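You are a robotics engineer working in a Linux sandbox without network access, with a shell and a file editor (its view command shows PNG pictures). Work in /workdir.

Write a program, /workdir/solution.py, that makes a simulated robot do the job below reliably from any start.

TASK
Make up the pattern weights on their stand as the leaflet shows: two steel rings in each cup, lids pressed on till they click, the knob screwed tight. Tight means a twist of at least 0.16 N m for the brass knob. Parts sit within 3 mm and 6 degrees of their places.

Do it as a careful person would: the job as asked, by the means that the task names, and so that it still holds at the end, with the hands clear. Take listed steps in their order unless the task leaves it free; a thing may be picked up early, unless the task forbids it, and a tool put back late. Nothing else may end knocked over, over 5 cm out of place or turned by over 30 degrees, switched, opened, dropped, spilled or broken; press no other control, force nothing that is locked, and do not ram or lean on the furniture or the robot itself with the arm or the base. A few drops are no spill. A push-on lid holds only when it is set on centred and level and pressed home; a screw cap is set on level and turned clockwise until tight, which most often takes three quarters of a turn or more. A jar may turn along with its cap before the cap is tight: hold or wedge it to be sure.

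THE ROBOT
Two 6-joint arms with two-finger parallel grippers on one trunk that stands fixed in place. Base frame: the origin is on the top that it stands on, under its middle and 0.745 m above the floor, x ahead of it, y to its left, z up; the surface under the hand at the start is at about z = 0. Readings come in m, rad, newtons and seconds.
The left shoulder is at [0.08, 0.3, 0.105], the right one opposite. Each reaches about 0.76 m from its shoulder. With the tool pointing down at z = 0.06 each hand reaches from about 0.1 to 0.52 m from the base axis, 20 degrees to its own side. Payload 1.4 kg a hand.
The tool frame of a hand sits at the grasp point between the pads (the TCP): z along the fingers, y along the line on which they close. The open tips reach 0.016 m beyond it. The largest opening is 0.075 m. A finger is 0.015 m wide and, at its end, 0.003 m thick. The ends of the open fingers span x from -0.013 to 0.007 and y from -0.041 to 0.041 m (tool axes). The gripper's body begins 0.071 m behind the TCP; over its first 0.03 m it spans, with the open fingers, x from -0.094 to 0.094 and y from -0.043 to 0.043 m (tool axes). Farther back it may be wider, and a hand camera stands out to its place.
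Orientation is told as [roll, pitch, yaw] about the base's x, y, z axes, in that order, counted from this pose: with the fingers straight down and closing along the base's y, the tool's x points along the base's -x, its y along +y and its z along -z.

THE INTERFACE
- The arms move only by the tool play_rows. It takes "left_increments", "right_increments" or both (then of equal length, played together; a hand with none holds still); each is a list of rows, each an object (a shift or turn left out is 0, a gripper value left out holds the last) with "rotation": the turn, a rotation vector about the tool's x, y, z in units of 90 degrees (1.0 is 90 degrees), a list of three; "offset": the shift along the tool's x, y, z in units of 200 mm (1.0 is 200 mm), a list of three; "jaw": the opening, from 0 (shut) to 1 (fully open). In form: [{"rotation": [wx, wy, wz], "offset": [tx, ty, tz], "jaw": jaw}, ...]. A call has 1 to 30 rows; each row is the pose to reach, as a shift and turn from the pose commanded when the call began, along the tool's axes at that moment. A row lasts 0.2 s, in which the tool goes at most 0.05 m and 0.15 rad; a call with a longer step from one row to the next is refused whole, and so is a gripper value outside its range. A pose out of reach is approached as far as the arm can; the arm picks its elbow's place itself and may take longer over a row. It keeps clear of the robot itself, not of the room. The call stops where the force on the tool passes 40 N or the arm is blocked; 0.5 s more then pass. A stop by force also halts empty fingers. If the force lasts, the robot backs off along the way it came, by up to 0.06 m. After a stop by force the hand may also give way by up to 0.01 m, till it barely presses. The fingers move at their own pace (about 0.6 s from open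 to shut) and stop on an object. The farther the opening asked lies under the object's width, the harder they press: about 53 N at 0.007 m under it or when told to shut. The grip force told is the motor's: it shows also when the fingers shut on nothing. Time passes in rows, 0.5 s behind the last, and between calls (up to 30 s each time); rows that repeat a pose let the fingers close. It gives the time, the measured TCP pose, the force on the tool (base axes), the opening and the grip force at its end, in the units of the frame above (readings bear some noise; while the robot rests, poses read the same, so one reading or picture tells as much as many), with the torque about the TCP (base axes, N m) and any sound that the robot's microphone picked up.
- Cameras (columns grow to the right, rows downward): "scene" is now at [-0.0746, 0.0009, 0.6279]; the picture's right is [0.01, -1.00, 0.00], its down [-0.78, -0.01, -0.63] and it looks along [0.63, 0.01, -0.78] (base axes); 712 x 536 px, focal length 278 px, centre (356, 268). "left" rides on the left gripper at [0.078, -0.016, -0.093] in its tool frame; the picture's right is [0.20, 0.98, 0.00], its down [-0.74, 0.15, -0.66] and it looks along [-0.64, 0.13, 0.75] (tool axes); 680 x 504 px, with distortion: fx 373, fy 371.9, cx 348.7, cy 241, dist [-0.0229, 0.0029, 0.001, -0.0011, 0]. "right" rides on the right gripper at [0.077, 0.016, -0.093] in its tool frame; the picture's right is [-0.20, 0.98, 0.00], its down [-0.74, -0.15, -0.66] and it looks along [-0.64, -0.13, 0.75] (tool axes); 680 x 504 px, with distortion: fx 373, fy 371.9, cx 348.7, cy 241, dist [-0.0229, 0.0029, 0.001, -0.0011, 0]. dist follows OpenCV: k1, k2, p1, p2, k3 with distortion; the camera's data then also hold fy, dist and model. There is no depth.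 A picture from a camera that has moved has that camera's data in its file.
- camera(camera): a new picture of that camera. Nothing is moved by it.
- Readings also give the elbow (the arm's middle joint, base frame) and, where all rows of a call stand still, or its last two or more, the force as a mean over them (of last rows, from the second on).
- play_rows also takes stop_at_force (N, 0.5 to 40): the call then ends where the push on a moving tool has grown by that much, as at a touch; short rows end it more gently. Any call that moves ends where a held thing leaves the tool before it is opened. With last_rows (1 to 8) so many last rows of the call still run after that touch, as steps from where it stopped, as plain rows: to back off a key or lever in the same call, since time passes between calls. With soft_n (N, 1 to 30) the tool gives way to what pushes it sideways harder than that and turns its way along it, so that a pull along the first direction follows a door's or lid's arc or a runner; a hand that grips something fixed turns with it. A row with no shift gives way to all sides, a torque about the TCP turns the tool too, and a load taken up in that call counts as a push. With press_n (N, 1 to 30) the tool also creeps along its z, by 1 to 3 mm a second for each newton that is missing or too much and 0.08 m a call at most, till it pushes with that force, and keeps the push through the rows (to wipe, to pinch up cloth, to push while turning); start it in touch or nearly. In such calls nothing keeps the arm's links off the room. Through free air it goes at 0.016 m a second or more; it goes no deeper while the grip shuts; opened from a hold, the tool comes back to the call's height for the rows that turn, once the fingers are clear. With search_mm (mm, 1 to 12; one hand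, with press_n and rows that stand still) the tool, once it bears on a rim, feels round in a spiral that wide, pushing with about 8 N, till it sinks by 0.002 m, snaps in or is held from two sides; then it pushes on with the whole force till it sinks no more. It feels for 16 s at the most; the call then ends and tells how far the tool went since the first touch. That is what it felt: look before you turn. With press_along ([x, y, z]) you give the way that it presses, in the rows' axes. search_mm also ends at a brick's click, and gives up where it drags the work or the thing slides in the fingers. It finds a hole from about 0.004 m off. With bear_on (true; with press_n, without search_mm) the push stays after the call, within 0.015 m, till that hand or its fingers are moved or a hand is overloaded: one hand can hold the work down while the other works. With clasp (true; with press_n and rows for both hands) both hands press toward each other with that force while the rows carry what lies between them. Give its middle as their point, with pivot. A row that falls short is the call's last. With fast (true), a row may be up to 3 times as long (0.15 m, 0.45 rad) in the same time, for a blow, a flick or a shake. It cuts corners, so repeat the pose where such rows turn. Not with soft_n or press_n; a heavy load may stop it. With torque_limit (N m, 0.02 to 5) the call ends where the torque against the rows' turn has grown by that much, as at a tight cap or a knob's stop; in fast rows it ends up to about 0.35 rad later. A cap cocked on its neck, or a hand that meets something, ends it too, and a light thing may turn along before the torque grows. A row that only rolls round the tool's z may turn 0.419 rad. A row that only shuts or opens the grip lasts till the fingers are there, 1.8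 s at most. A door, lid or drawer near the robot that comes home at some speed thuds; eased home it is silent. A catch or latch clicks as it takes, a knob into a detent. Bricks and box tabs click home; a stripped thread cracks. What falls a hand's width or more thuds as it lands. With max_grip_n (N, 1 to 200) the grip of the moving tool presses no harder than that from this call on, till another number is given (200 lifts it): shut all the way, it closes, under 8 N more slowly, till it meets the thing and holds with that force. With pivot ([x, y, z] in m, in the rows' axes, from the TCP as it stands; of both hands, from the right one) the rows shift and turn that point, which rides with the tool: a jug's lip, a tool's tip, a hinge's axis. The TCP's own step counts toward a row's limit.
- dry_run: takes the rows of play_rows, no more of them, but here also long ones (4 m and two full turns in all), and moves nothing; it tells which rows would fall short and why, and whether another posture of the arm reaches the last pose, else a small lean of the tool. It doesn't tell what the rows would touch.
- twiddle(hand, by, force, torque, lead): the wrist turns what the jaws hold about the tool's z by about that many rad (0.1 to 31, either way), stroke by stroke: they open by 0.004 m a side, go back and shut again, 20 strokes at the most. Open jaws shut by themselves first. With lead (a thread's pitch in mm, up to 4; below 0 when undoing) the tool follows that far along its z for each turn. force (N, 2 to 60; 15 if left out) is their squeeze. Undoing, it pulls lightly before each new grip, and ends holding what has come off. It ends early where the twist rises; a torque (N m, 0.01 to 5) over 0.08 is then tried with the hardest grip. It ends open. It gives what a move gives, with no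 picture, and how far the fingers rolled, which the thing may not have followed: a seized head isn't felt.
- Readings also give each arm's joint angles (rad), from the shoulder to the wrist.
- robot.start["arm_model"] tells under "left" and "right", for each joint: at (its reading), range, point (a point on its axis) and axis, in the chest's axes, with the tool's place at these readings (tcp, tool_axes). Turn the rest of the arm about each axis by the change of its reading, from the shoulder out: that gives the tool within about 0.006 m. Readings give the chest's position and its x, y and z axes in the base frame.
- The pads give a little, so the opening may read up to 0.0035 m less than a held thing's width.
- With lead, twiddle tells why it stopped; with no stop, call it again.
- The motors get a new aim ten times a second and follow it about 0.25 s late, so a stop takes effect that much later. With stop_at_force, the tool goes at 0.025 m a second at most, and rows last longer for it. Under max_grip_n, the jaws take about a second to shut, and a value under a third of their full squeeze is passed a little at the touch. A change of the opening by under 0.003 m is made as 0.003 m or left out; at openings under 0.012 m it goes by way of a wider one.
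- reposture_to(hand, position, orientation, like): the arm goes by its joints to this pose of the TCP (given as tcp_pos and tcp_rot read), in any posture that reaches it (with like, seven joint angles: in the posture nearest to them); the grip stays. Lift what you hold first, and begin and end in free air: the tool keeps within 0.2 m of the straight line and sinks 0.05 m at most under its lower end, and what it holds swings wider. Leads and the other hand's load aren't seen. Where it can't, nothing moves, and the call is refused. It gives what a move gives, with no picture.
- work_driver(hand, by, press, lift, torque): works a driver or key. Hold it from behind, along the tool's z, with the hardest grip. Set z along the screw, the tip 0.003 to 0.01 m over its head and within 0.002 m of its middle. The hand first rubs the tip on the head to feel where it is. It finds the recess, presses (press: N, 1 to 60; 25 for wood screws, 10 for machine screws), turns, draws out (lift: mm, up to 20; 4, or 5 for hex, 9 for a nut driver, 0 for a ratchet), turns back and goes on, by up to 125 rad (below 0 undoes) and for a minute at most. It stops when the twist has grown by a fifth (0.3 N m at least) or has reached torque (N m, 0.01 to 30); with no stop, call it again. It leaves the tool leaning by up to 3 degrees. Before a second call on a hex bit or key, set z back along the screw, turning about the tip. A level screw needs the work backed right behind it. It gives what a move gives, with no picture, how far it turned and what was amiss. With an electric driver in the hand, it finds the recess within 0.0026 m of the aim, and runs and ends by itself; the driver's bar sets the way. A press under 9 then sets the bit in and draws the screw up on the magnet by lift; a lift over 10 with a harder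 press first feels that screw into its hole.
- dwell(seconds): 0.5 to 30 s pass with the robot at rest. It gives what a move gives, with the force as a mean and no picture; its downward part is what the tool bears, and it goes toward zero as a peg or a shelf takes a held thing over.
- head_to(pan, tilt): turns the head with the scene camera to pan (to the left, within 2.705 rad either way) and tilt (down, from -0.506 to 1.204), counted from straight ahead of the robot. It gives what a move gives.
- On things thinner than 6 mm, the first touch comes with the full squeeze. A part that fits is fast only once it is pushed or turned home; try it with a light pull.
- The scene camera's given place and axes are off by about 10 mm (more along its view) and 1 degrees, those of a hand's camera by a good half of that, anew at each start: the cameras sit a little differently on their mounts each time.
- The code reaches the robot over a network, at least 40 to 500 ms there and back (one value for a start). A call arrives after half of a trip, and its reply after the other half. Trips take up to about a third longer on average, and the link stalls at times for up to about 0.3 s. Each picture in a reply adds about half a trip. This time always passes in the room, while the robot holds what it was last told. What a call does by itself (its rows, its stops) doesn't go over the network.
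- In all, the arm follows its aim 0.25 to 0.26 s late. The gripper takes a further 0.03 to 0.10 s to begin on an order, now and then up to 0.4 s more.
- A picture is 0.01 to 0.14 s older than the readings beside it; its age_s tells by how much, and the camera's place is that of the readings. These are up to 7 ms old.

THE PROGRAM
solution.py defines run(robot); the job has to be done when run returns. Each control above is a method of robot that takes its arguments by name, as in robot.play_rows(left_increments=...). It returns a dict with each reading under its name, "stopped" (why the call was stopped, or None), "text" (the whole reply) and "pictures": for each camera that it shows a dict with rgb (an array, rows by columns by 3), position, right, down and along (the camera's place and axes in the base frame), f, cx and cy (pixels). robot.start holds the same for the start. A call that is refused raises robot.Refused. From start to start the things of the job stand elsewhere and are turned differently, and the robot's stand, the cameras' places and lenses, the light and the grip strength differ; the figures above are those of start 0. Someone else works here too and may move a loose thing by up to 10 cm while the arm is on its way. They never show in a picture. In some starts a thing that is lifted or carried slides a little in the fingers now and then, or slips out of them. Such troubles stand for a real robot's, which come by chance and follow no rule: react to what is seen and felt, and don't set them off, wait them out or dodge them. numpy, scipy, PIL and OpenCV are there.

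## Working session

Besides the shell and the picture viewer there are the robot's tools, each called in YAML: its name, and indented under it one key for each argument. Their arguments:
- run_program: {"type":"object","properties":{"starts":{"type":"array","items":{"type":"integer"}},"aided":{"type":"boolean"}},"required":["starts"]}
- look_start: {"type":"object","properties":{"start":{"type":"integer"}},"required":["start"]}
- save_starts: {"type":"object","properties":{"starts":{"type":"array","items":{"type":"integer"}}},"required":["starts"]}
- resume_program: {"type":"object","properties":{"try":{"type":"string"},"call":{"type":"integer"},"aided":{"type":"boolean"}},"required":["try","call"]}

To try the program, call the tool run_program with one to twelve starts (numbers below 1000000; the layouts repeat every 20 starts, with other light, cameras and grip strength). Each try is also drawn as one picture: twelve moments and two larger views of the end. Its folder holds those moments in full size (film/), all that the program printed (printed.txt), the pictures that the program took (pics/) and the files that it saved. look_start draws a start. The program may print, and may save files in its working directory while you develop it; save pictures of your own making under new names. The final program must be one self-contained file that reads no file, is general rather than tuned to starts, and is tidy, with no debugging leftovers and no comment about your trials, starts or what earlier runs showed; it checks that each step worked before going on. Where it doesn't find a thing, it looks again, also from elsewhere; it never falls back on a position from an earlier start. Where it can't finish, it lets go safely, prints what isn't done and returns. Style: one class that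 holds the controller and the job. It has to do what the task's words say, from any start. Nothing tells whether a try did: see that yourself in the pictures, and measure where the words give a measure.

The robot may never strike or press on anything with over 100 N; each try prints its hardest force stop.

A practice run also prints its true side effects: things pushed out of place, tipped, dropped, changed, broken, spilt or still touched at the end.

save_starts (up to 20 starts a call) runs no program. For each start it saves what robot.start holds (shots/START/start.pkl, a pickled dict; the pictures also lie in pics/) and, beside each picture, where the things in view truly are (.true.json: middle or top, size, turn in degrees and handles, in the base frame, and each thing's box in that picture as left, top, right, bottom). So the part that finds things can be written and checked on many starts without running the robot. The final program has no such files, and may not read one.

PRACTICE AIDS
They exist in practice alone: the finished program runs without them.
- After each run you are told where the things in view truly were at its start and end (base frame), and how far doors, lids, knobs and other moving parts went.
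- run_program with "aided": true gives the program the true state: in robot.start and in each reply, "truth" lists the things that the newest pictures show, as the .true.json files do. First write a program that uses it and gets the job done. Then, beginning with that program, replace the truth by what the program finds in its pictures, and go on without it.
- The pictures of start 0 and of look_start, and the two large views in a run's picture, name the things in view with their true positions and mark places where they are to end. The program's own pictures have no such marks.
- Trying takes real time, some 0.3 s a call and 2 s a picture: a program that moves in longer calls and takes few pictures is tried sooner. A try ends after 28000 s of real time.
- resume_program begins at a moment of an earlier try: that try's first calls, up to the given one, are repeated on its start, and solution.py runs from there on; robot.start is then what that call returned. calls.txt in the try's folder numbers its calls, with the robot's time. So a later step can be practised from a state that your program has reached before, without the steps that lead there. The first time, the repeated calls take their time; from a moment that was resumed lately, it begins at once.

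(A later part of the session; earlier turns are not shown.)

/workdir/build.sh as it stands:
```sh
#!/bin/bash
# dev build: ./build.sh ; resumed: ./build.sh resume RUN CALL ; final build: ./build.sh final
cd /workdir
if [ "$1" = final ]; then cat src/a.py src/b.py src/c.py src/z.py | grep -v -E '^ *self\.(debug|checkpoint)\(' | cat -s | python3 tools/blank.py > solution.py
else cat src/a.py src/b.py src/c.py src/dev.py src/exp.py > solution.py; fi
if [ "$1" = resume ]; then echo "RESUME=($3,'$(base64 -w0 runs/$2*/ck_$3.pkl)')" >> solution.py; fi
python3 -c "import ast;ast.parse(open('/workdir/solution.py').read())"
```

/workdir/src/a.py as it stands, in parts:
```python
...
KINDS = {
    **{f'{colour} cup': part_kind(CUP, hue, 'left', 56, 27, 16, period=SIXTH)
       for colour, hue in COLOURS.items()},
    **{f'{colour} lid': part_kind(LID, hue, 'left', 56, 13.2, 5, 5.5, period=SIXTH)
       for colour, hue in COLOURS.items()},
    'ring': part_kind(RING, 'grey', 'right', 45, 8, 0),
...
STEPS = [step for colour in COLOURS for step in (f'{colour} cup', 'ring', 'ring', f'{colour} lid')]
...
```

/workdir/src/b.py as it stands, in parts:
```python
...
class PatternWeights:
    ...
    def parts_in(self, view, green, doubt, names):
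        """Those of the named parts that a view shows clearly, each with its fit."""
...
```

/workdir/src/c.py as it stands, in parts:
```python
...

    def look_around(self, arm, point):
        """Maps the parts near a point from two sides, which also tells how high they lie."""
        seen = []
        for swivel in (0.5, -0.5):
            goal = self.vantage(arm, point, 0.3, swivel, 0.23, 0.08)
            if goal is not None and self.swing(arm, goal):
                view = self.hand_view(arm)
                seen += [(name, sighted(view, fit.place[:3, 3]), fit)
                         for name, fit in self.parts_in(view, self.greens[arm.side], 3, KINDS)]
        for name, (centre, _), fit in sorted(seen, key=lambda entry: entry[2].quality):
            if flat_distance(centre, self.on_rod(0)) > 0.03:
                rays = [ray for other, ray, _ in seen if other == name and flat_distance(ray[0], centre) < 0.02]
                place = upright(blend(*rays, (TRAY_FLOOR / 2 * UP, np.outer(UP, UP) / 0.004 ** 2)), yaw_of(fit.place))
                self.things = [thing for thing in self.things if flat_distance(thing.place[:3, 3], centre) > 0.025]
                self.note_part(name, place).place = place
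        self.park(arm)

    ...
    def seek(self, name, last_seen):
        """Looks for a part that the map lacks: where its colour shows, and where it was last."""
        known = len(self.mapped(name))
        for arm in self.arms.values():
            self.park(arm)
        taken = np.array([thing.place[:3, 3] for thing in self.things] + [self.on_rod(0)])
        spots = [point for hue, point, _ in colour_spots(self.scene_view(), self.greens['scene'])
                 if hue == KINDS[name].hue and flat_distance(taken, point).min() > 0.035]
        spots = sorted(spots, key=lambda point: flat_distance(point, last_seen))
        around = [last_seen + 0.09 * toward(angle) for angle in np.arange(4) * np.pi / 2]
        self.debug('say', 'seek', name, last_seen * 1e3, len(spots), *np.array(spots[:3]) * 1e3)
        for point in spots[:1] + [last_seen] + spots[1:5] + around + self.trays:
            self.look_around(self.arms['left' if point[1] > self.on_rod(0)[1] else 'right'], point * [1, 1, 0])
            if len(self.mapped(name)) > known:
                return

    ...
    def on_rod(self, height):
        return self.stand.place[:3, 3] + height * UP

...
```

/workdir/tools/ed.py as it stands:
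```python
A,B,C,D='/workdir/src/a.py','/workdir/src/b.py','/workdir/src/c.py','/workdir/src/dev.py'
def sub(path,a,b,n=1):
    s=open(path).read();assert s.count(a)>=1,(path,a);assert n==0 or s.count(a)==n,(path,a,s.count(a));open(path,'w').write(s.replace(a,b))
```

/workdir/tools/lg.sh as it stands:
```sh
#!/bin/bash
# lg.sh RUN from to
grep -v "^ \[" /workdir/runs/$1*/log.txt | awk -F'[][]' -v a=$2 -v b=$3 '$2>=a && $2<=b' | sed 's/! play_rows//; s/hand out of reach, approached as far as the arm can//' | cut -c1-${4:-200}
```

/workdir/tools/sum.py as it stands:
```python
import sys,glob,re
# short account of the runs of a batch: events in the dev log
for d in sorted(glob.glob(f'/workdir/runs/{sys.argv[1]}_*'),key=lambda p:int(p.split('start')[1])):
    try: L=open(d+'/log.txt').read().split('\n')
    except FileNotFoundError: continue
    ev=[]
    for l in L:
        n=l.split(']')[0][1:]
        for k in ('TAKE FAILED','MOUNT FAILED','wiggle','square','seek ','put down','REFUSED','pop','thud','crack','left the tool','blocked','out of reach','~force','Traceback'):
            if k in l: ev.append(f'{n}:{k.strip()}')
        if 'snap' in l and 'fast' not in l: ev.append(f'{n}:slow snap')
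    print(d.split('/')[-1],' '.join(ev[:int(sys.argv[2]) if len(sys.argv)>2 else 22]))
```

run_program:
  starts: [130,131,132,133,134,135,136,137,138,139]
  aided: true

```text
start 130: the program ran to its end; ended at 1880 s after 621 calls; force stops 0; side effects: none; picture: runs/061_start130/film.png
truly, at the start (base frame, m): weight stand middle [0.333, 0.073, 0.083], turned -92.0 degrees; weight cup middle [0.29, 0.289, 0.018], turned -73.0 degrees; steel ring middle [0.296, -0.096, 0.009], turned -101.0 degrees; steel ring middle [0.389, -0.114, 0.009], turned -101.0 degrees; steel ring middle [0.283, -0.167, 0.009], turned -101.0 degrees; steel ring middle [0.376, -0.184, 0.009], turned -101.0 degrees; weight cup middle [0.264, 0.377, 0.018], turned -73.0 degrees; steel ring middle [0.269, -0.237, 0.009], turned -101.0 degrees; steel ring middle [0.363, -0.255, 0.009], turned -101.0 degrees; ring pincushion middle [0.35, -0.323, 0.018], turned -101.0 degrees; weight lid middle [0.36, 0.405, 0.012], turned -73.0 degrees; weight lid middle [0.386, 0.317, 0.012], turned -73.0 degrees; brass knob middle [0.257, -0.305, 0.015], turned -101.0 degrees; ring tray middle [0.326, -0.208, 0.007], turned -101.0 degrees; cup tray middle [0.312, 0.391, 0.007], turned -73.0 degrees; pattern weight set leaflet middle [0.577, 0.075, 0.133], turned -90.0 degrees
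truly, at the end (base frame, m): weight stand middle [0.333, 0.073, 0.083], turned -92.0 degrees; weight cup middle [0.334, 0.074, 0.037], turned -152.0 degrees; weight cup middle [0.333, 0.073, 0.072], turned 148.0 degrees; weight cup middle [0.332, 0.074, 0.106], turned 148.0 degrees; ring pincushion middle [0.333, 0.073, 0.142], turned -42.0 degrees; weight lid middle [0.334, 0.074, 0.052], turned -152.0 degrees; weight lid middle [0.333, 0.073, 0.086], turned -153.0 degrees; weight lid middle [0.332, 0.074, 0.122], turned -152.0 degrees; brass knob middle [0.333, 0.073, 0.165], turned -9.0 degrees; cup tray middle [0.312, 0.391, 0.007], turned -73.0 degrees; ring tray middle [0.326, -0.208, 0.007], turned -101.0 degrees

start 131: the program ran to its end; ended at 1911 s after 757 calls; force stops 0; side effects: none; picture: runs/061_start131/film.png
truly, at the start (base frame, m): weight stand middle [0.351, -0.041, 0.083], turned -90.0 degrees; weight cup middle [0.309, 0.153, 0.018], turned -78.0 degrees; steel ring middle [0.29, -0.207, 0.009], turned -87.0 degrees; steel ring middle [0.385, -0.202, 0.009], turned -87.0 degrees; weight cup middle [0.272, 0.333, 0.018], turned -78.0 degrees; steel ring middle [0.293, -0.278, 0.009], turned -87.0 degrees; steel ring middle [0.388, -0.274, 0.009], turned -87.0 degrees; weight cup middle [0.29, 0.243, 0.018], turned -78.0 degrees; steel ring middle [0.297, -0.35, 0.009], turned -87.0 degrees; steel ring middle [0.392, -0.346, 0.009], turned -87.0 degrees; ring pincushion middle [0.395, -0.415, 0.018], turned -87.0 degrees; weight lid middle [0.388, 0.264, 0.012], turned -78.0 degrees; weight lid middle [0.407, 0.173, 0.012], turned -78.0 degrees; weight lid middle [0.369, 0.354, 0.012], turned -78.0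 degrees; brass knob middle [0.3, -0.419, 0.015], turned -87.0 degrees; ring tray middle [0.345, -0.309, 0.007], turned -87.0 degrees
truly, at the end (base frame, m): weight stand middle [0.351, -0.041, 0.083], turned -90.0 degrees; weight cup middle [0.351, -0.041, 0.037], turned -89.0 degrees; weight cup middle [0.351, -0.041, 0.072], turned -88.0 degrees; weight cup middle [0.351, -0.04, 0.106], turned -150.0 degrees; ring pincushion middle [0.351, -0.041, 0.14], turned -28.0 degrees; weight lid middle [0.351, -0.041, 0.052], turned -148.0 degrees; weight lid middle [0.351, -0.041, 0.086], turned -149.0 degrees; weight lid middle [0.351, -0.04, 0.121], turned -150.0 degrees; brass knob middle [0.351, -0.041, 0.165], turned 71.0 degrees; ring tray middle [0.345, -0.309, 0.007], turned -87.0 degrees; cup tray middle [0.339, 0.253, 0.007], turned -78.0 degrees

start 132: the program ran to its end; ended at 1762 s after 622 calls; force stops 0; side effects: none; picture: runs/061_start132/film.png
truly, at the start (base frame, m): weight stand middle [0.338, 0.108, 0.083], turned -90.0 degrees; weight cup middle [0.322, 0.354, 0.018], turned -98.0 degrees; steel ring middle [0.281, -0.051, 0.009], turned -90.0 degrees; steel ring middle [0.376, -0.052, 0.009], turned -90.0 degrees; steel ring middle [0.281, -0.123, 0.009], turned -90.0 degrees; steel ring middle [0.376, -0.124, 0.009], turned -90.0 degrees; weight cup middle [0.335, 0.445, 0.018], turned -98.0 degrees; steel ring middle [0.28, -0.195, 0.009], turned -90.0 degrees; steel ring middle [0.375, -0.196, 0.009], turned -90.0 degrees; ring pincushion middle [0.375, -0.265, 0.018], turned -90.0 degrees; weight lid middle [0.434, 0.431, 0.012], turned -98.0 degrees; weight lid middle [0.421, 0.34, 0.012],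 turned -98.0 degrees; weight lid middle [0.447, 0.522, 0.012], turned -98.0 degrees; brass knob middle [0.28, -0.264, 0.015], turned -90.0 degrees; cup tray middle [0.384, 0.438, 0.007], turned -98.0 degrees; ring tray middle [0.331, -0.157, 0.007], turned -90.0 degrees
truly, at the end (base frame, m): weight stand middle [0.338, 0.108, 0.083], turned -90.0 degrees; weight cup middle [0.338, 0.108, 0.037], turned -149.0 degrees; weight cup middle [0.338, 0.108, 0.072], turned 151.0 degrees; weight cup middle [0.338, 0.107, 0.106], turned 150.0 degrees; ring pincushion middle [0.338, 0.108, 0.14], turned -37.0 degrees; weight lid middle [0.338, 0.108, 0.052], turned 150.0 degrees; weight lid middle [0.338, 0.108, 0.086], turned -149.0 degrees; weight lid middle [0.338, 0.107, 0.121], turned 151.0 degrees; brass knob middle [0.338, 0.108, 0.165], turned -23.0 degrees; cup tray middle [0.384, 0.438, 0.007], turned -98.0 degrees; ring tray middle [0.331, -0.157, 0.007], turned -90.0 degrees

start 133: the program ran to its end; ended at 1653 s after 614 calls; force stops 0; side effects: none; picture: runs/061_start133/film.png
truly, at the start (base frame, m): weight stand middle [0.341, 0.146, 0.083], turned -94.0 degrees; weight cup middle [0.302, 0.33, 0.018], turned -93.0 degrees; steel ring middle [0.32, -0.053, 0.009], turned -101.0 degrees; steel ring middle [0.414, -0.071, 0.009], turned -101.0 degrees; steel ring middle [0.307, -0.124, 0.009], turned -101.0 degrees; steel ring middle [0.4, -0.142, 0.009], turned -101.0 degrees; weight cup middle [0.307, 0.422, 0.018], turned -93.0 degrees; steel ring middle [0.293, -0.195, 0.009], turned -101.0 degrees; steel ring middle [0.387, -0.212, 0.009], turned -101.0 degrees; ring pincushion middle [0.374, -0.28,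 0.018], turned -101.0 degrees; weight lid middle [0.407, 0.417, 0.012], turned -93.0 degrees; weight lid middle [0.402, 0.325, 0.012], turned -93.0 degrees; weight lid middle [0.411, 0.509, 0.012], turned -93.0 degrees; brass knob middle [0.281, -0.262, 0.015], turned -101.0 degrees; cup tray middle [0.357, 0.419, 0.007], turned -93.0 degrees; ring tray middle [0.35, -0.166, 0.007], turned -101.0 degrees
truly, at the end (base frame, m): weight stand middle [0.341, 0.146, 0.083], turned -94.0 degrees; weight cup middle [0.342, 0.146, 0.037], turned -153.0 degrees; weight cup middle [0.342, 0.145, 0.072], turned -154.0 degrees; weight cup middle [0.342, 0.145, 0.106], turned -94.0 degrees; ring pincushion middle [0.342, 0.145, 0.14], turned -44.0 degrees; weight lid middle [0.342, 0.146, 0.052], turned -153.0 degrees; weight lid middle [0.342, 0.145, 0.086], turned -94.0 degrees; weight lid middle [0.342, 0.145, 0.121], turned -154.0 degrees; brass knob middle [0.341, 0.146, 0.165], turned -16.0 degrees; cup tray middle [0.357, 0.419, 0.007], turned -93.0 degrees; ring tray middle [0.35, -0.166, 0.007], turned -101.0 degrees

start 134: the program ran to its end; ended at 1520 s after 567 calls; force stops 0; side effects: none; picture: runs/061_start134/film.png
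truly, at the start (base frame, m): weight stand middle [0.328, -0.024, 0.083], turned -74.0 degrees; weight cup middle [0.258, 0.169, 0.018], turned -93.0 degrees; steel ring middle [0.274, -0.22, 0.009], turned -94.0 degrees; steel ring middle [0.369, -0.226, 0.009], turned -94.0 degrees; weight cup middle [0.266, 0.353, 0.018], turned -93.0 degrees; steel ring middle [0.27, -0.292, 0.009], turned -94.0 degrees; steel ring middle [0.365, -0.298, 0.009], turned -94.0 degrees; weight cup middle [0.262, 0.261, 0.018], turned -93.0 degrees; steel ring middle [0.265, -0.364, 0.009], turned -94.0 degrees; steel ring middle [0.36, -0.37, 0.009], turned -94.0 degrees; ring pincushion middle [0.356, -0.438, 0.018], turned -94.0 degrees; weight lid middle [0.362, 0.256, 0.012], turned -93.0 degrees; weight lid middle [0.358, 0.164, 0.012], turned -93.0 degrees; weight lid middle [0.366, 0.348, 0.012], turned -93.0 degrees; ring tray middle [0.318, -0.328, 0.007], turned -94.0 degrees; cup tray middle [0.312, 0.258, 0.007], turned -93.0 degrees
truly, at the end (base frame, m): weight stand middle [0.327, -0.024, 0.083], turned -75.0 degrees; weight cup middle [0.327, -0.025, 0.037], turned -135.0 degrees; weight cup middle [0.327, -0.024, 0.072], turned 166.0 degrees; weight cup middle [0.327, -0.024, 0.106], turned -74.0 degrees; ring pincushion middle [0.327, -0.025, 0.14], turned -24.0 degrees; weight lid middle [0.327, -0.025, 0.052], turned -135.0 degrees; weight lid middle [0.327, -0.024, 0.086], turned -134.0 degrees; weight lid middle [0.327, -0.024, 0.121], turned -134.0 degrees; brass knob middle [0.327, -0.024, 0.165], turned 8.0 degrees; ring tray middle [0.318, -0.328, 0.007], turned -94.0 degrees; cup tray middle [0.312, 0.258, 0.007], turned -93.0 degrees

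start 135: the program ran to its end; ended at 1676 s after 579 calls; force stops 0; side effects: none; picture: runs/061_start135/film.png
truly, at the start (base frame, m): weight stand middle [0.378, 0.081, 0.083], turned -93.0 degrees; weight cup middle [0.298, 0.271, 0.018], turned -91.0 degrees; steel ring middle [0.272, -0.144, 0.009], turned -71.0 degrees; steel ring middle [0.362, -0.113, 0.009], turned -71.0 degrees; weight cup middle [0.302, 0.455, 0.018], turned -91.0 degrees; steel ring middle [0.295, -0.212, 0.009], turned -71.0 degrees; steel ring middle [0.385, -0.182, 0.009], turned -71.0 degrees; weight cup middle [0.3, 0.363, 0.018], turned -91.0 degrees; steel ring middle [0.319, -0.281, 0.009], turned -71.0 degrees; steel ring middle [0.409, -0.25, 0.009], turned -71.0 degrees; ring pincushion middle [0.431, -0.315, 0.018], turned -71.0 degrees; weight lid middle [0.4, 0.362, 0.012], turned -91.0 degrees; weight lid middle [0.398, 0.27, 0.012], turned -91.0 degrees; weight lid middle [0.402, 0.454, 0.012], turned -91.0 degrees; brass knob middle [0.341, -0.346, 0.015], turned -71.0 degrees; cup tray middle [0.35, 0.363, 0.007], turned -91.0 degrees
truly, at the end (base frame, m): weight stand middle [0.378, 0.081, 0.083], turned -93.0 degrees; weight cup middle [0.378, 0.082, 0.037], turned -94.0 degrees; weight cup middle [0.378, 0.081, 0.072], turned 147.0 degrees; weight cup middle [0.378, 0.081, 0.106], turned 147.0 degrees; ring pincushion middle [0.378, 0.081, 0.14], turned 5.0 degrees; weight lid middle [0.378, 0.082, 0.052], turned -154.0 degrees; weight lid middle [0.378, 0.081, 0.086], turned -153.0 degrees; weight lid middle [0.378, 0.081, 0.121], turned -153.0 degrees; brass knob middle [0.378, 0.081, 0.165], turned -31.0 degrees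; cup tray middle [0.35, 0.363, 0.007], turned -91.0 degrees; ring tray middle [0.353, -0.227, 0.007], turned -71.0 degrees

start 136: the program ran to its end; ended at 1651 s after 597 calls; force stops 0; side effects: none; picture: runs/061_start136/film.png
truly, at the start (base frame, m): weight stand middle [0.392, -0.048, 0.083], turned -92.0 degrees; weight cup middle [0.277, 0.17, 0.018], turned -107.0 degrees; steel ring middle [0.321, -0.227, 0.009], turned -97.0 degrees; steel ring middle [0.416, -0.239, 0.009], turned -97.0 degrees; weight cup middle [0.331, 0.345, 0.018], turned -107.0 degrees; steel ring middle [0.313, -0.299, 0.009], turned -97.0 degrees; steel ring middle [0.407, -0.31, 0.009], turned -97.0 degrees; weight cup middle [0.304, 0.257, 0.018], turned -107.0 degrees; steel ring middle [0.304, -0.37, 0.009], turned -97.0 degrees; steel ring middle [0.398, -0.382, 0.009], turned -97.0 degrees; ring pincushion middle [0.39, -0.45, 0.018], turned -97.0 degrees; weight lid middle [0.4, 0.228, 0.012], turned -107.0 degrees; weight lid middle [0.373, 0.14, 0.012], turned -107.0 degrees; weight lid middle [0.427, 0.316, 0.012], turned -107.0 degrees; brass knob middle [0.295, -0.439, 0.015], turned -97.0 degrees; cup tray middle [0.352, 0.243, 0.007], turned -107.0 degrees
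truly, at the end (base frame, m): weight stand middle [0.392, -0.048, 0.083], turned -92.0 degrees; weight cup middle [0.393, -0.049, 0.037], turned -151.0 degrees; weight cup middle [0.393, -0.048, 0.072], turned -152.0 degrees; weight cup middle [0.392, -0.048, 0.106], turned 149.0 degrees; ring pincushion middle [0.392, -0.049, 0.14], turned -36.0 degrees; weight lid middle [0.393, -0.049, 0.052], turned -152.0 degrees; weight lid middle [0.393, -0.048, 0.086], turned -152.0 degrees; weight lid middle [0.392, -0.048, 0.121], turned -151.0 degrees; brass knob middle [0.392, -0.048, 0.165], turned -31.0 degrees; ring tray middle [0.359, -0.337, 0.007], turned -97.0 degrees; cup tray middle [0.352, 0.243, 0.007], turned -107.0 degrees

start 137: the program ran to its end; ended at 1828 s after 587 calls; force stops 0; side effects: none; picture: runs/061_start137/film.png
truly, at the start (base frame, m): weight stand middle [0.338, 0.038, 0.083], turned -100.0 degrees; weight cup middle [0.267, 0.246, 0.018], turned -81.0 degrees; steel ring middle [0.271, -0.152, 0.009], turned -97.0 degrees; steel ring middle [0.366, -0.164, 0.009], turned -97.0 degrees; steel ring middle [0.263, -0.224, 0.009], turned -97.0 degrees; steel ring middle [0.357, -0.235, 0.009], turned -97.0 degrees; weight cup middle [0.252, 0.337, 0.018], turned -81.0 degrees; steel ring middle [0.254, -0.295, 0.009], turned -97.0 degrees; steel ring middle [0.348, -0.307, 0.009], turned -97.0 degrees; ring pincushion middle [0.34, -0.375, 0.018], turned -97.0 degrees; weight lid middle [0.35, 0.353, 0.012], turned -81.0 degrees; weight lid middle [0.366, 0.262, 0.012], turned -81.0 degrees; weight lid middle [0.335, 0.444, 0.012], turned -81.0 degrees; brass knob middle [0.246, -0.364, 0.015],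 turned -97.0 degrees; cup tray middle [0.301, 0.345, 0.007], turned -81.0 degrees; ring tray middle [0.308, -0.263, 0.007], turned -97.0 degrees
truly, at the end (base frame, m): weight stand middle [0.338, 0.038, 0.083], turned -100.0 degrees; weight cup middle [0.338, 0.038, 0.037], turned 143.0 degrees; weight cup middle [0.338, 0.039, 0.072], turned 140.0 degrees; weight cup middle [0.338, 0.038, 0.106], turned 140.0 degrees; ring pincushion middle [0.337, 0.038, 0.14], turned -29.0 degrees; weight lid middle [0.338, 0.038, 0.052], turned -157.0 degrees; weight lid middle [0.338, 0.039, 0.086], turned -160.0 degrees; weight lid middle [0.338, 0.038, 0.121], turned -160.0 degrees; brass knob middle [0.338, 0.038, 0.165], turned 11.0 degrees; cup tray middle [0.301, 0.345, 0.007], turned -81.0 degrees; ring tray middle [0.308, -0.263, 0.007], turned -97.0 degrees

start 138: the program ran to its end; ended at 1617 s after 583 calls; force stops 0; side effects: none; picture: runs/061_start138/film.png
truly, at the start (base frame, m): weight stand middle [0.389, 0.074, 0.083], turned -53.0 degrees; weight cup middle [0.279, 0.291, 0.018], turned -97.0 degrees; steel ring middle [0.286, -0.142, 0.009], turned -83.0 degrees; steel ring middle [0.38, -0.13, 0.009], turned -83.0 degrees; weight cup middle [0.3, 0.474, 0.018], turned -97.0 degrees; steel ring middle [0.295, -0.214, 0.009], turned -83.0 degrees; steel ring middle [0.389, -0.201, 0.009], turned -83.0 degrees; weight cup middle [0.29, 0.382, 0.018], turned -97.0 degrees; steel ring middle [0.304, -0.285, 0.009], turned -83.0 degrees; steel ring middle [0.399, -0.273, 0.009], turned -83.0 degrees; ring pincushion middle [0.407, -0.341, 0.018], turned -83.0 degrees; weight lid middle [0.389, 0.371, 0.012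], turned -97.0 degrees; weight lid middle [0.378, 0.279, 0.012], turned -97.0 degrees; weight lid middle [0.399, 0.462, 0.012], turned -97.0 degrees; brass knob middle [0.313, -0.353, 0.015], turned -83.0 degrees; ring tray middle [0.349, -0.24, 0.007], turned -83.0 degrees
truly, at the end (base frame, m): weight stand middle [0.389, 0.074, 0.083], turned -53.0 degrees; weight cup middle [0.389, 0.075, 0.037], turned -173.0 degrees; weight cup middle [0.389, 0.075, 0.072], turned -173.0 degrees; weight cup middle [0.39, 0.075, 0.106], turned -113.0 degrees; ring pincushion middle [0.39, 0.074, 0.14], turned -25.0 degrees; weight lid middle [0.389, 0.075, 0.052], turned -174.0 degrees; weight lid middle [0.389, 0.075, 0.086], turned -114.0 degrees; weight lid middle [0.39, 0.075, 0.121], turned -173.0 degrees; brass knob middle [0.389, 0.074, 0.165], turned -22.0 degrees; cup tray middle [0.339, 0.376, 0.007], turned -97.0 degrees; ring tray middle [0.349, -0.24, 0.007], turned -83.0 degrees

start 139: the program ran to its end; ended at 1658 s after 582 calls; force stops 0; side effects: none; picture: runs/061_start139/film.png
truly, at the start (base frame, m): weight stand middle [0.383, -0.03, 0.083], turned -113.0 degrees; weight cup middle [0.324, 0.202, 0.018], turned -91.0 degrees; steel ring middle [0.294, -0.205, 0.009], turned -90.0 degrees; steel ring middle [0.389, -0.205, 0.009], turned -90.0 degrees; weight cup middle [0.326, 0.386, 0.018], turned -91.0 degrees; steel ring middle [0.294, -0.277, 0.009], turned -90.0 degrees; steel ring middle [0.389, -0.277, 0.009], turned -90.0 degrees; weight cup middle [0.325, 0.294, 0.018], turned -91.0 degrees; steel ring middle [0.295, -0.349, 0.009], turned -90.0 degrees; steel ring middle [0.39, -0.349, 0.009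], turned -90.0 degrees; ring pincushion middle [0.39, -0.418, 0.018], turned -90.0 degrees; weight lid middle [0.425, 0.293, 0.012], turned -91.0 degrees; weight lid middle [0.424, 0.201, 0.012], turned -91.0 degrees; weight lid middle [0.426, 0.385, 0.012], turned -91.0 degrees; brass knob middle [0.295, -0.418, 0.015], turned -90.0 degrees; cup tray middle [0.375, 0.293, 0.007], turned -91.0 degrees
truly, at the end (base frame, m): weight stand middle [0.383, -0.03, 0.083], turned -113.0 degrees; weight cup middle [0.383, -0.03, 0.037], turned -112.0 degrees; weight cup middle [0.382, -0.03, 0.072], turned -113.0 degrees; weight cup middle [0.382, -0.03, 0.106], turned -113.0 degrees; ring pincushion middle [0.383, -0.03, 0.14], turned -30.0 degrees; weight lid middle [0.383, -0.03, 0.052], turned -113.0 degrees; weight lid middle [0.382, -0.03, 0.086], turned -113.0 degrees; weight lid middle [0.382, -0.03, 0.121], turned -113.0 degrees; brass knob middle [0.383, -0.03, 0.165], turned -28.0 degrees; ring tray middle [0.345, -0.31, 0.007], turned -90.0 degrees; cup tray middle [0.375, 0.293, 0.007], turned -91.0 degrees
```

```bash
cd /workdir; python3 tools/sum.py 061 30
```

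```text
061_start130 48:TAKE FAILED 52:seek 216:wiggle 488:slow snap 610:left the tool
061_start131 69:wiggle 81:TAKE FAILED 84:seek 311:wiggle 505:put down 509:seek 534:put down 539:seek 559:left the tool 559:TAKE FAILED 563:seek 588:put down 593:seek 617:put down 622:seek 645:put down 650:seek
061_start132 62:wiggle 162:wiggle 251:TAKE FAILED 254:seek 327:square
061_start133 160:wiggle 254:left the tool 254:TAKE FAILED 258:seek
061_start134 
061_start135 223:wiggle 468:left the tool 468:MOUNT FAILED 471:seek
061_start136 209:wiggle 589:left the tool
061_start137 
061_start138 
061_start139 342:wiggle
```

```bash
cd /workdir; tools/lg.sh 061_start131 486 680 190 | grep -v -E "settle|view|grip lag|placed" | head -70; echo; tools/lg.sh 061_start130 478 494 220 | grep -v -E "settle|view"
```

```text
[489]   inspect q 0.80/82 [-0.1 -1.2  0.5] yaw -1.1 tilt 0.8 [('stand', 351, -41, 83, -90.0, 0)] [('ring', 351, -41, 109, -19.0, 0), ('lid', 351, -40, 121, -150.0, 0), ('pincushion', 351, -4
[489] checkpoint pincushion 1196.9
[489]    fetch knob right [ 296.6 -408.7    7.5] 0.76 9
[492]   hover lying knob q 0.60 [  5.4 -13.1  -5.8] blend [  0.8 -11.    0.6]
[496]   hover lying knob q 0.44 [-0.8 -0.1 -4.8] blend [-3.   1.  -2.5]
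[505]    {'stop_at_force': 8} stopped in row 6 (right hand): the force on the tool changed by as much as was asked; the commanded pose now lies on the row's line, as far along as the tool go
[505]    put down [ 354. -216.    0.] [-5.2  1.8 11.4]
[509]    seek knob [ 340. -309.   16.] 1 [ 352. -222.   16.]
[512]  parts lying knob:1.00
[514]  parts lying knob:0.92
[516]    fetch knob right [ 354.7 -224.4    3.5] 0.62 -58
[520]   hover lying knob q 0.81 [ 0.3 -2.7 -3.1] blend [-0.4 -0.7  0. ]
[525]   hover lying knob q 0.70 [ 1.3 -2.6 -1.7] blend [ 0.2 -0.4  0.1]
[534]    put down [ 354. -216.    0.] [-2.4 -0.5 -0.4]
[539]    seek knob [ 340. -309.   16.] 1 [ 358. -224.   16.]
[542]  parts upturned knob:0.93
[544]  parts upturned knob:0.93
[546]    fetch knob right [ 363.8 -226.9    3.4] 0.76 14
[550]   hover upturned knob q 0.64 [ 1.3 -0.4 -2.6] blend [-0.3 -0.4 -0.2]
[555]   hover upturned knob q 0.88 [1.  0.3 1.6] blend [1.2 0.3 1.2]
[559]    {} stopped in row 6 (right hand): the held thing left the tool; the commanded pose is now the measured one []
[559]    TAKE FAILED 0.0084
[563]    seek knob [ 362.3 -227.4    5.3] 1 [ 336. -238.   16.]
[565]  parts lying knob:0.89
[567]  parts lying knob:1.00
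[569]    fetch knob right [ 338.7 -240.4    4. ] 0.76 46
[573]   hover lying knob q 0.75 [ 0.4  0.5 -2.2] blend [-0.6 -0.2 -0.3]
[578]   hover lying knob q 0.58 [-0.2  0.4  1.6] blend [0.5 0.9 0.8]
[588]    put down [ 354. -216.    0.] [-3.2  1.3  3. ]
[593]    seek knob [ 340. -309.   16.] 1 [ 358. -222.   16.]
[596]  parts upturned knob:0.93
[599]  parts upturned knob:0.91
[601]    fetch knob right [ 361.7 -224.4    3.6] 0.76 42
[605]   hover upturned knob q 0.64 [ 0.8  0.5 -2.5] blend [-0.4 -0.3 -0.2]
[609]   hover upturned knob q 0.81 [0.8 1.4 1.6] blend [0.8 1.2 1.2]
[617]    put down [ 354. -216.    0.] [ 1.1 -0.1  4.4]
[622]    seek knob [ 340. -309.   16.] 1 [ 366. -222.   16.]
[625]  parts lying knob:0.83
[627]  parts lying knob:0.95
[629]    fetch knob right [ 369.8 -225.5    3.7] 0.62 -53
[633]   hover lying knob q 0.91 [ 0.7 -2.1 -1.9] blend [ 0.2 -0.8  0.1]
[638]   hover lying knob q 0.74 [ 1.2 -0.6 -1.1] blend [ 0.6  0.4 -0.1]
[645]    put down [ 354. -216.    0.] [ 0.1 -0.3 -1.7]
[650]    seek knob [ 340. -309.   16.] 1 [ 356. -218.   16.]
[652]  parts knob:1.00
[654]  parts knob:1.00
[656]    fetch knob right [ 361.9 -222.7    4.1] 0.7 42
[660]   hover knob q 0.86 [ 1.5  0.1 -2.3] blend [ 0.2 -0.6 -0.1]
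[665]   hover knob q 0.97 [1.4 1.2 0.5] blend [0.7 0.7 0.7]
[676]   aim [ 1.6  0.5 10. ] bias [-0.8 -0.2  1.7] in_hand [ 6.1  0.6 18.2] true [('stand', 351, -41, 83, -90.0, 0)] [('knob', 352, -41, 185, 70.0, 0)]
[680]   lower True lag [0.2 0.1 3.8] tip z 163.8 [0.4, 1.2, 2.9]

[482]   inspect q 0.84/111 [ 0.2 -0.1  1.6] yaw -1.6 tilt 2.3 [('stand', 333, 73, 83, -92.0, 0)] [('cup', 333, 74, 106, 148.0, 0), ('ring', 333, 74, 109, -51.0, 0), ('lid', 333, 74, 122, -152.0, 0)]
[482]   press right 0.6 0.9401427263527625
[488]    {} None ['heard: snap']
[490]   touch [-0.4 -1.1  9.8] [-1.5, -2.4, -1.4]
[491]   touch [0.7 2.4 4.1] [-0.2, -0.8, -1.1]
[493] checkpoint purple lid 1441.0
[493]    fetch pincushion right [ 349.2 -323.8    5. ] 0.7 -5
```

```bash
cd /workdir; tools/lg.sh 061_start131 78 92 190 | grep -E "parts|seek"; echo; grep -h -o -E "(lying|upturned) knob:[0-9.]+" runs/0[456]*/log.txt | sort | uniq -c | tr '\n' ';'; echo; grep -l -E "(lying|upturned) knob:" runs/0[456]*/log.txt; for f in $(grep -l -E "(lying|upturned) knob:" runs/05[1-9]*/log.txt runs/06*/log.txt); do echo "== $f"; grep -E "(lying|upturned) knob:" $f | head -4 | cut -c1-150; done
```

```text
[84]    seek ring [ 291.9 -208.2    5. ] 20 [ 324. -198.   16.] [ 298. -112.   16.] [ 398. -108.   16.]
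[86]  parts ring:0.98 ring:0.91 ring:0.78 ring:0.87 ring:0.80
[88]  parts ring:0.85 ring:0.87 ring:0.96 ring:0.82 ring:0.88 pincushion:0.97 lying knob:0.70

      2 lying knob:0.70;      1 lying knob:0.72;      1 lying knob:0.73;      1 lying knob:0.74;      1 lying knob:0.76;      4 lying knob:0.78;      1 lying knob:0.79;      1 lying knob:0.82;      1 lying knob:0.83;      1 lying knob:0.89;      1 lying knob:0.90;      2 lying knob:0.91;      1 lying knob:0.92;      2 lying knob:0.95;      1 lying knob:0.96;      1 lying knob:0.97;      1 lying knob:0.98;      3 lying knob:1.00;      1 upturned knob:0.86;      1 upturned knob:0.88;      4 upturned knob:0.91;      3 upturned knob:0.93;      1 upturned knob:0.97;
runs/048_start24/log.txt
runs/050_start17/log.txt
runs/052_start58/log.txt
runs/057_start30/log.txt
runs/061_start131/log.txt
== runs/052_start58/log.txt
[558]  parts lying knob:0.96
[560]  parts lying knob:1.00
== runs/057_start30/log.txt
[304]  parts ring:0.97 ring:0.90 ring:0.97 pincushion:0.97 lying knob:0.72
== runs/061_start131/log.txt
[88]  parts ring:0.85 ring:0.87 ring:0.96 ring:0.82 ring:0.88 pincushion:0.97 lying knob:0.70
[512]  parts lying knob:1.00
[514]  parts lying knob:0.92
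[542]  parts upturned knob:0.93
```

```bash
cd /workdir; python3 - <<'E'
import sys;sys.path.insert(0,'tools')
from ed import *
sub(C,"def look_around(self, arm, point):\n        \"\"\"Maps the parts near a point","def look_around(self, arm, point, names):\n        \"\"\"Maps the named parts near a point")
sub(C,"self.parts_in(view, self.greens[arm.side], 3, KINDS)]","self.parts_in(view, self.greens[arm.side], 3, names)]")
sub(C,"""            self.look_around(self.arms['left' if point[1] > self.on_rod(0)[1] else 'right'], point * [1, 1, 0])
""","""            arm = self.arms['left' if point[1] > self.on_rod(0)[1] else 'right']
            self.look_around(arm, point * [1, 1, 0], KINDS if name == 'knob' else STEPS)
""")
E
./build.sh
```

```text
(no output)
```

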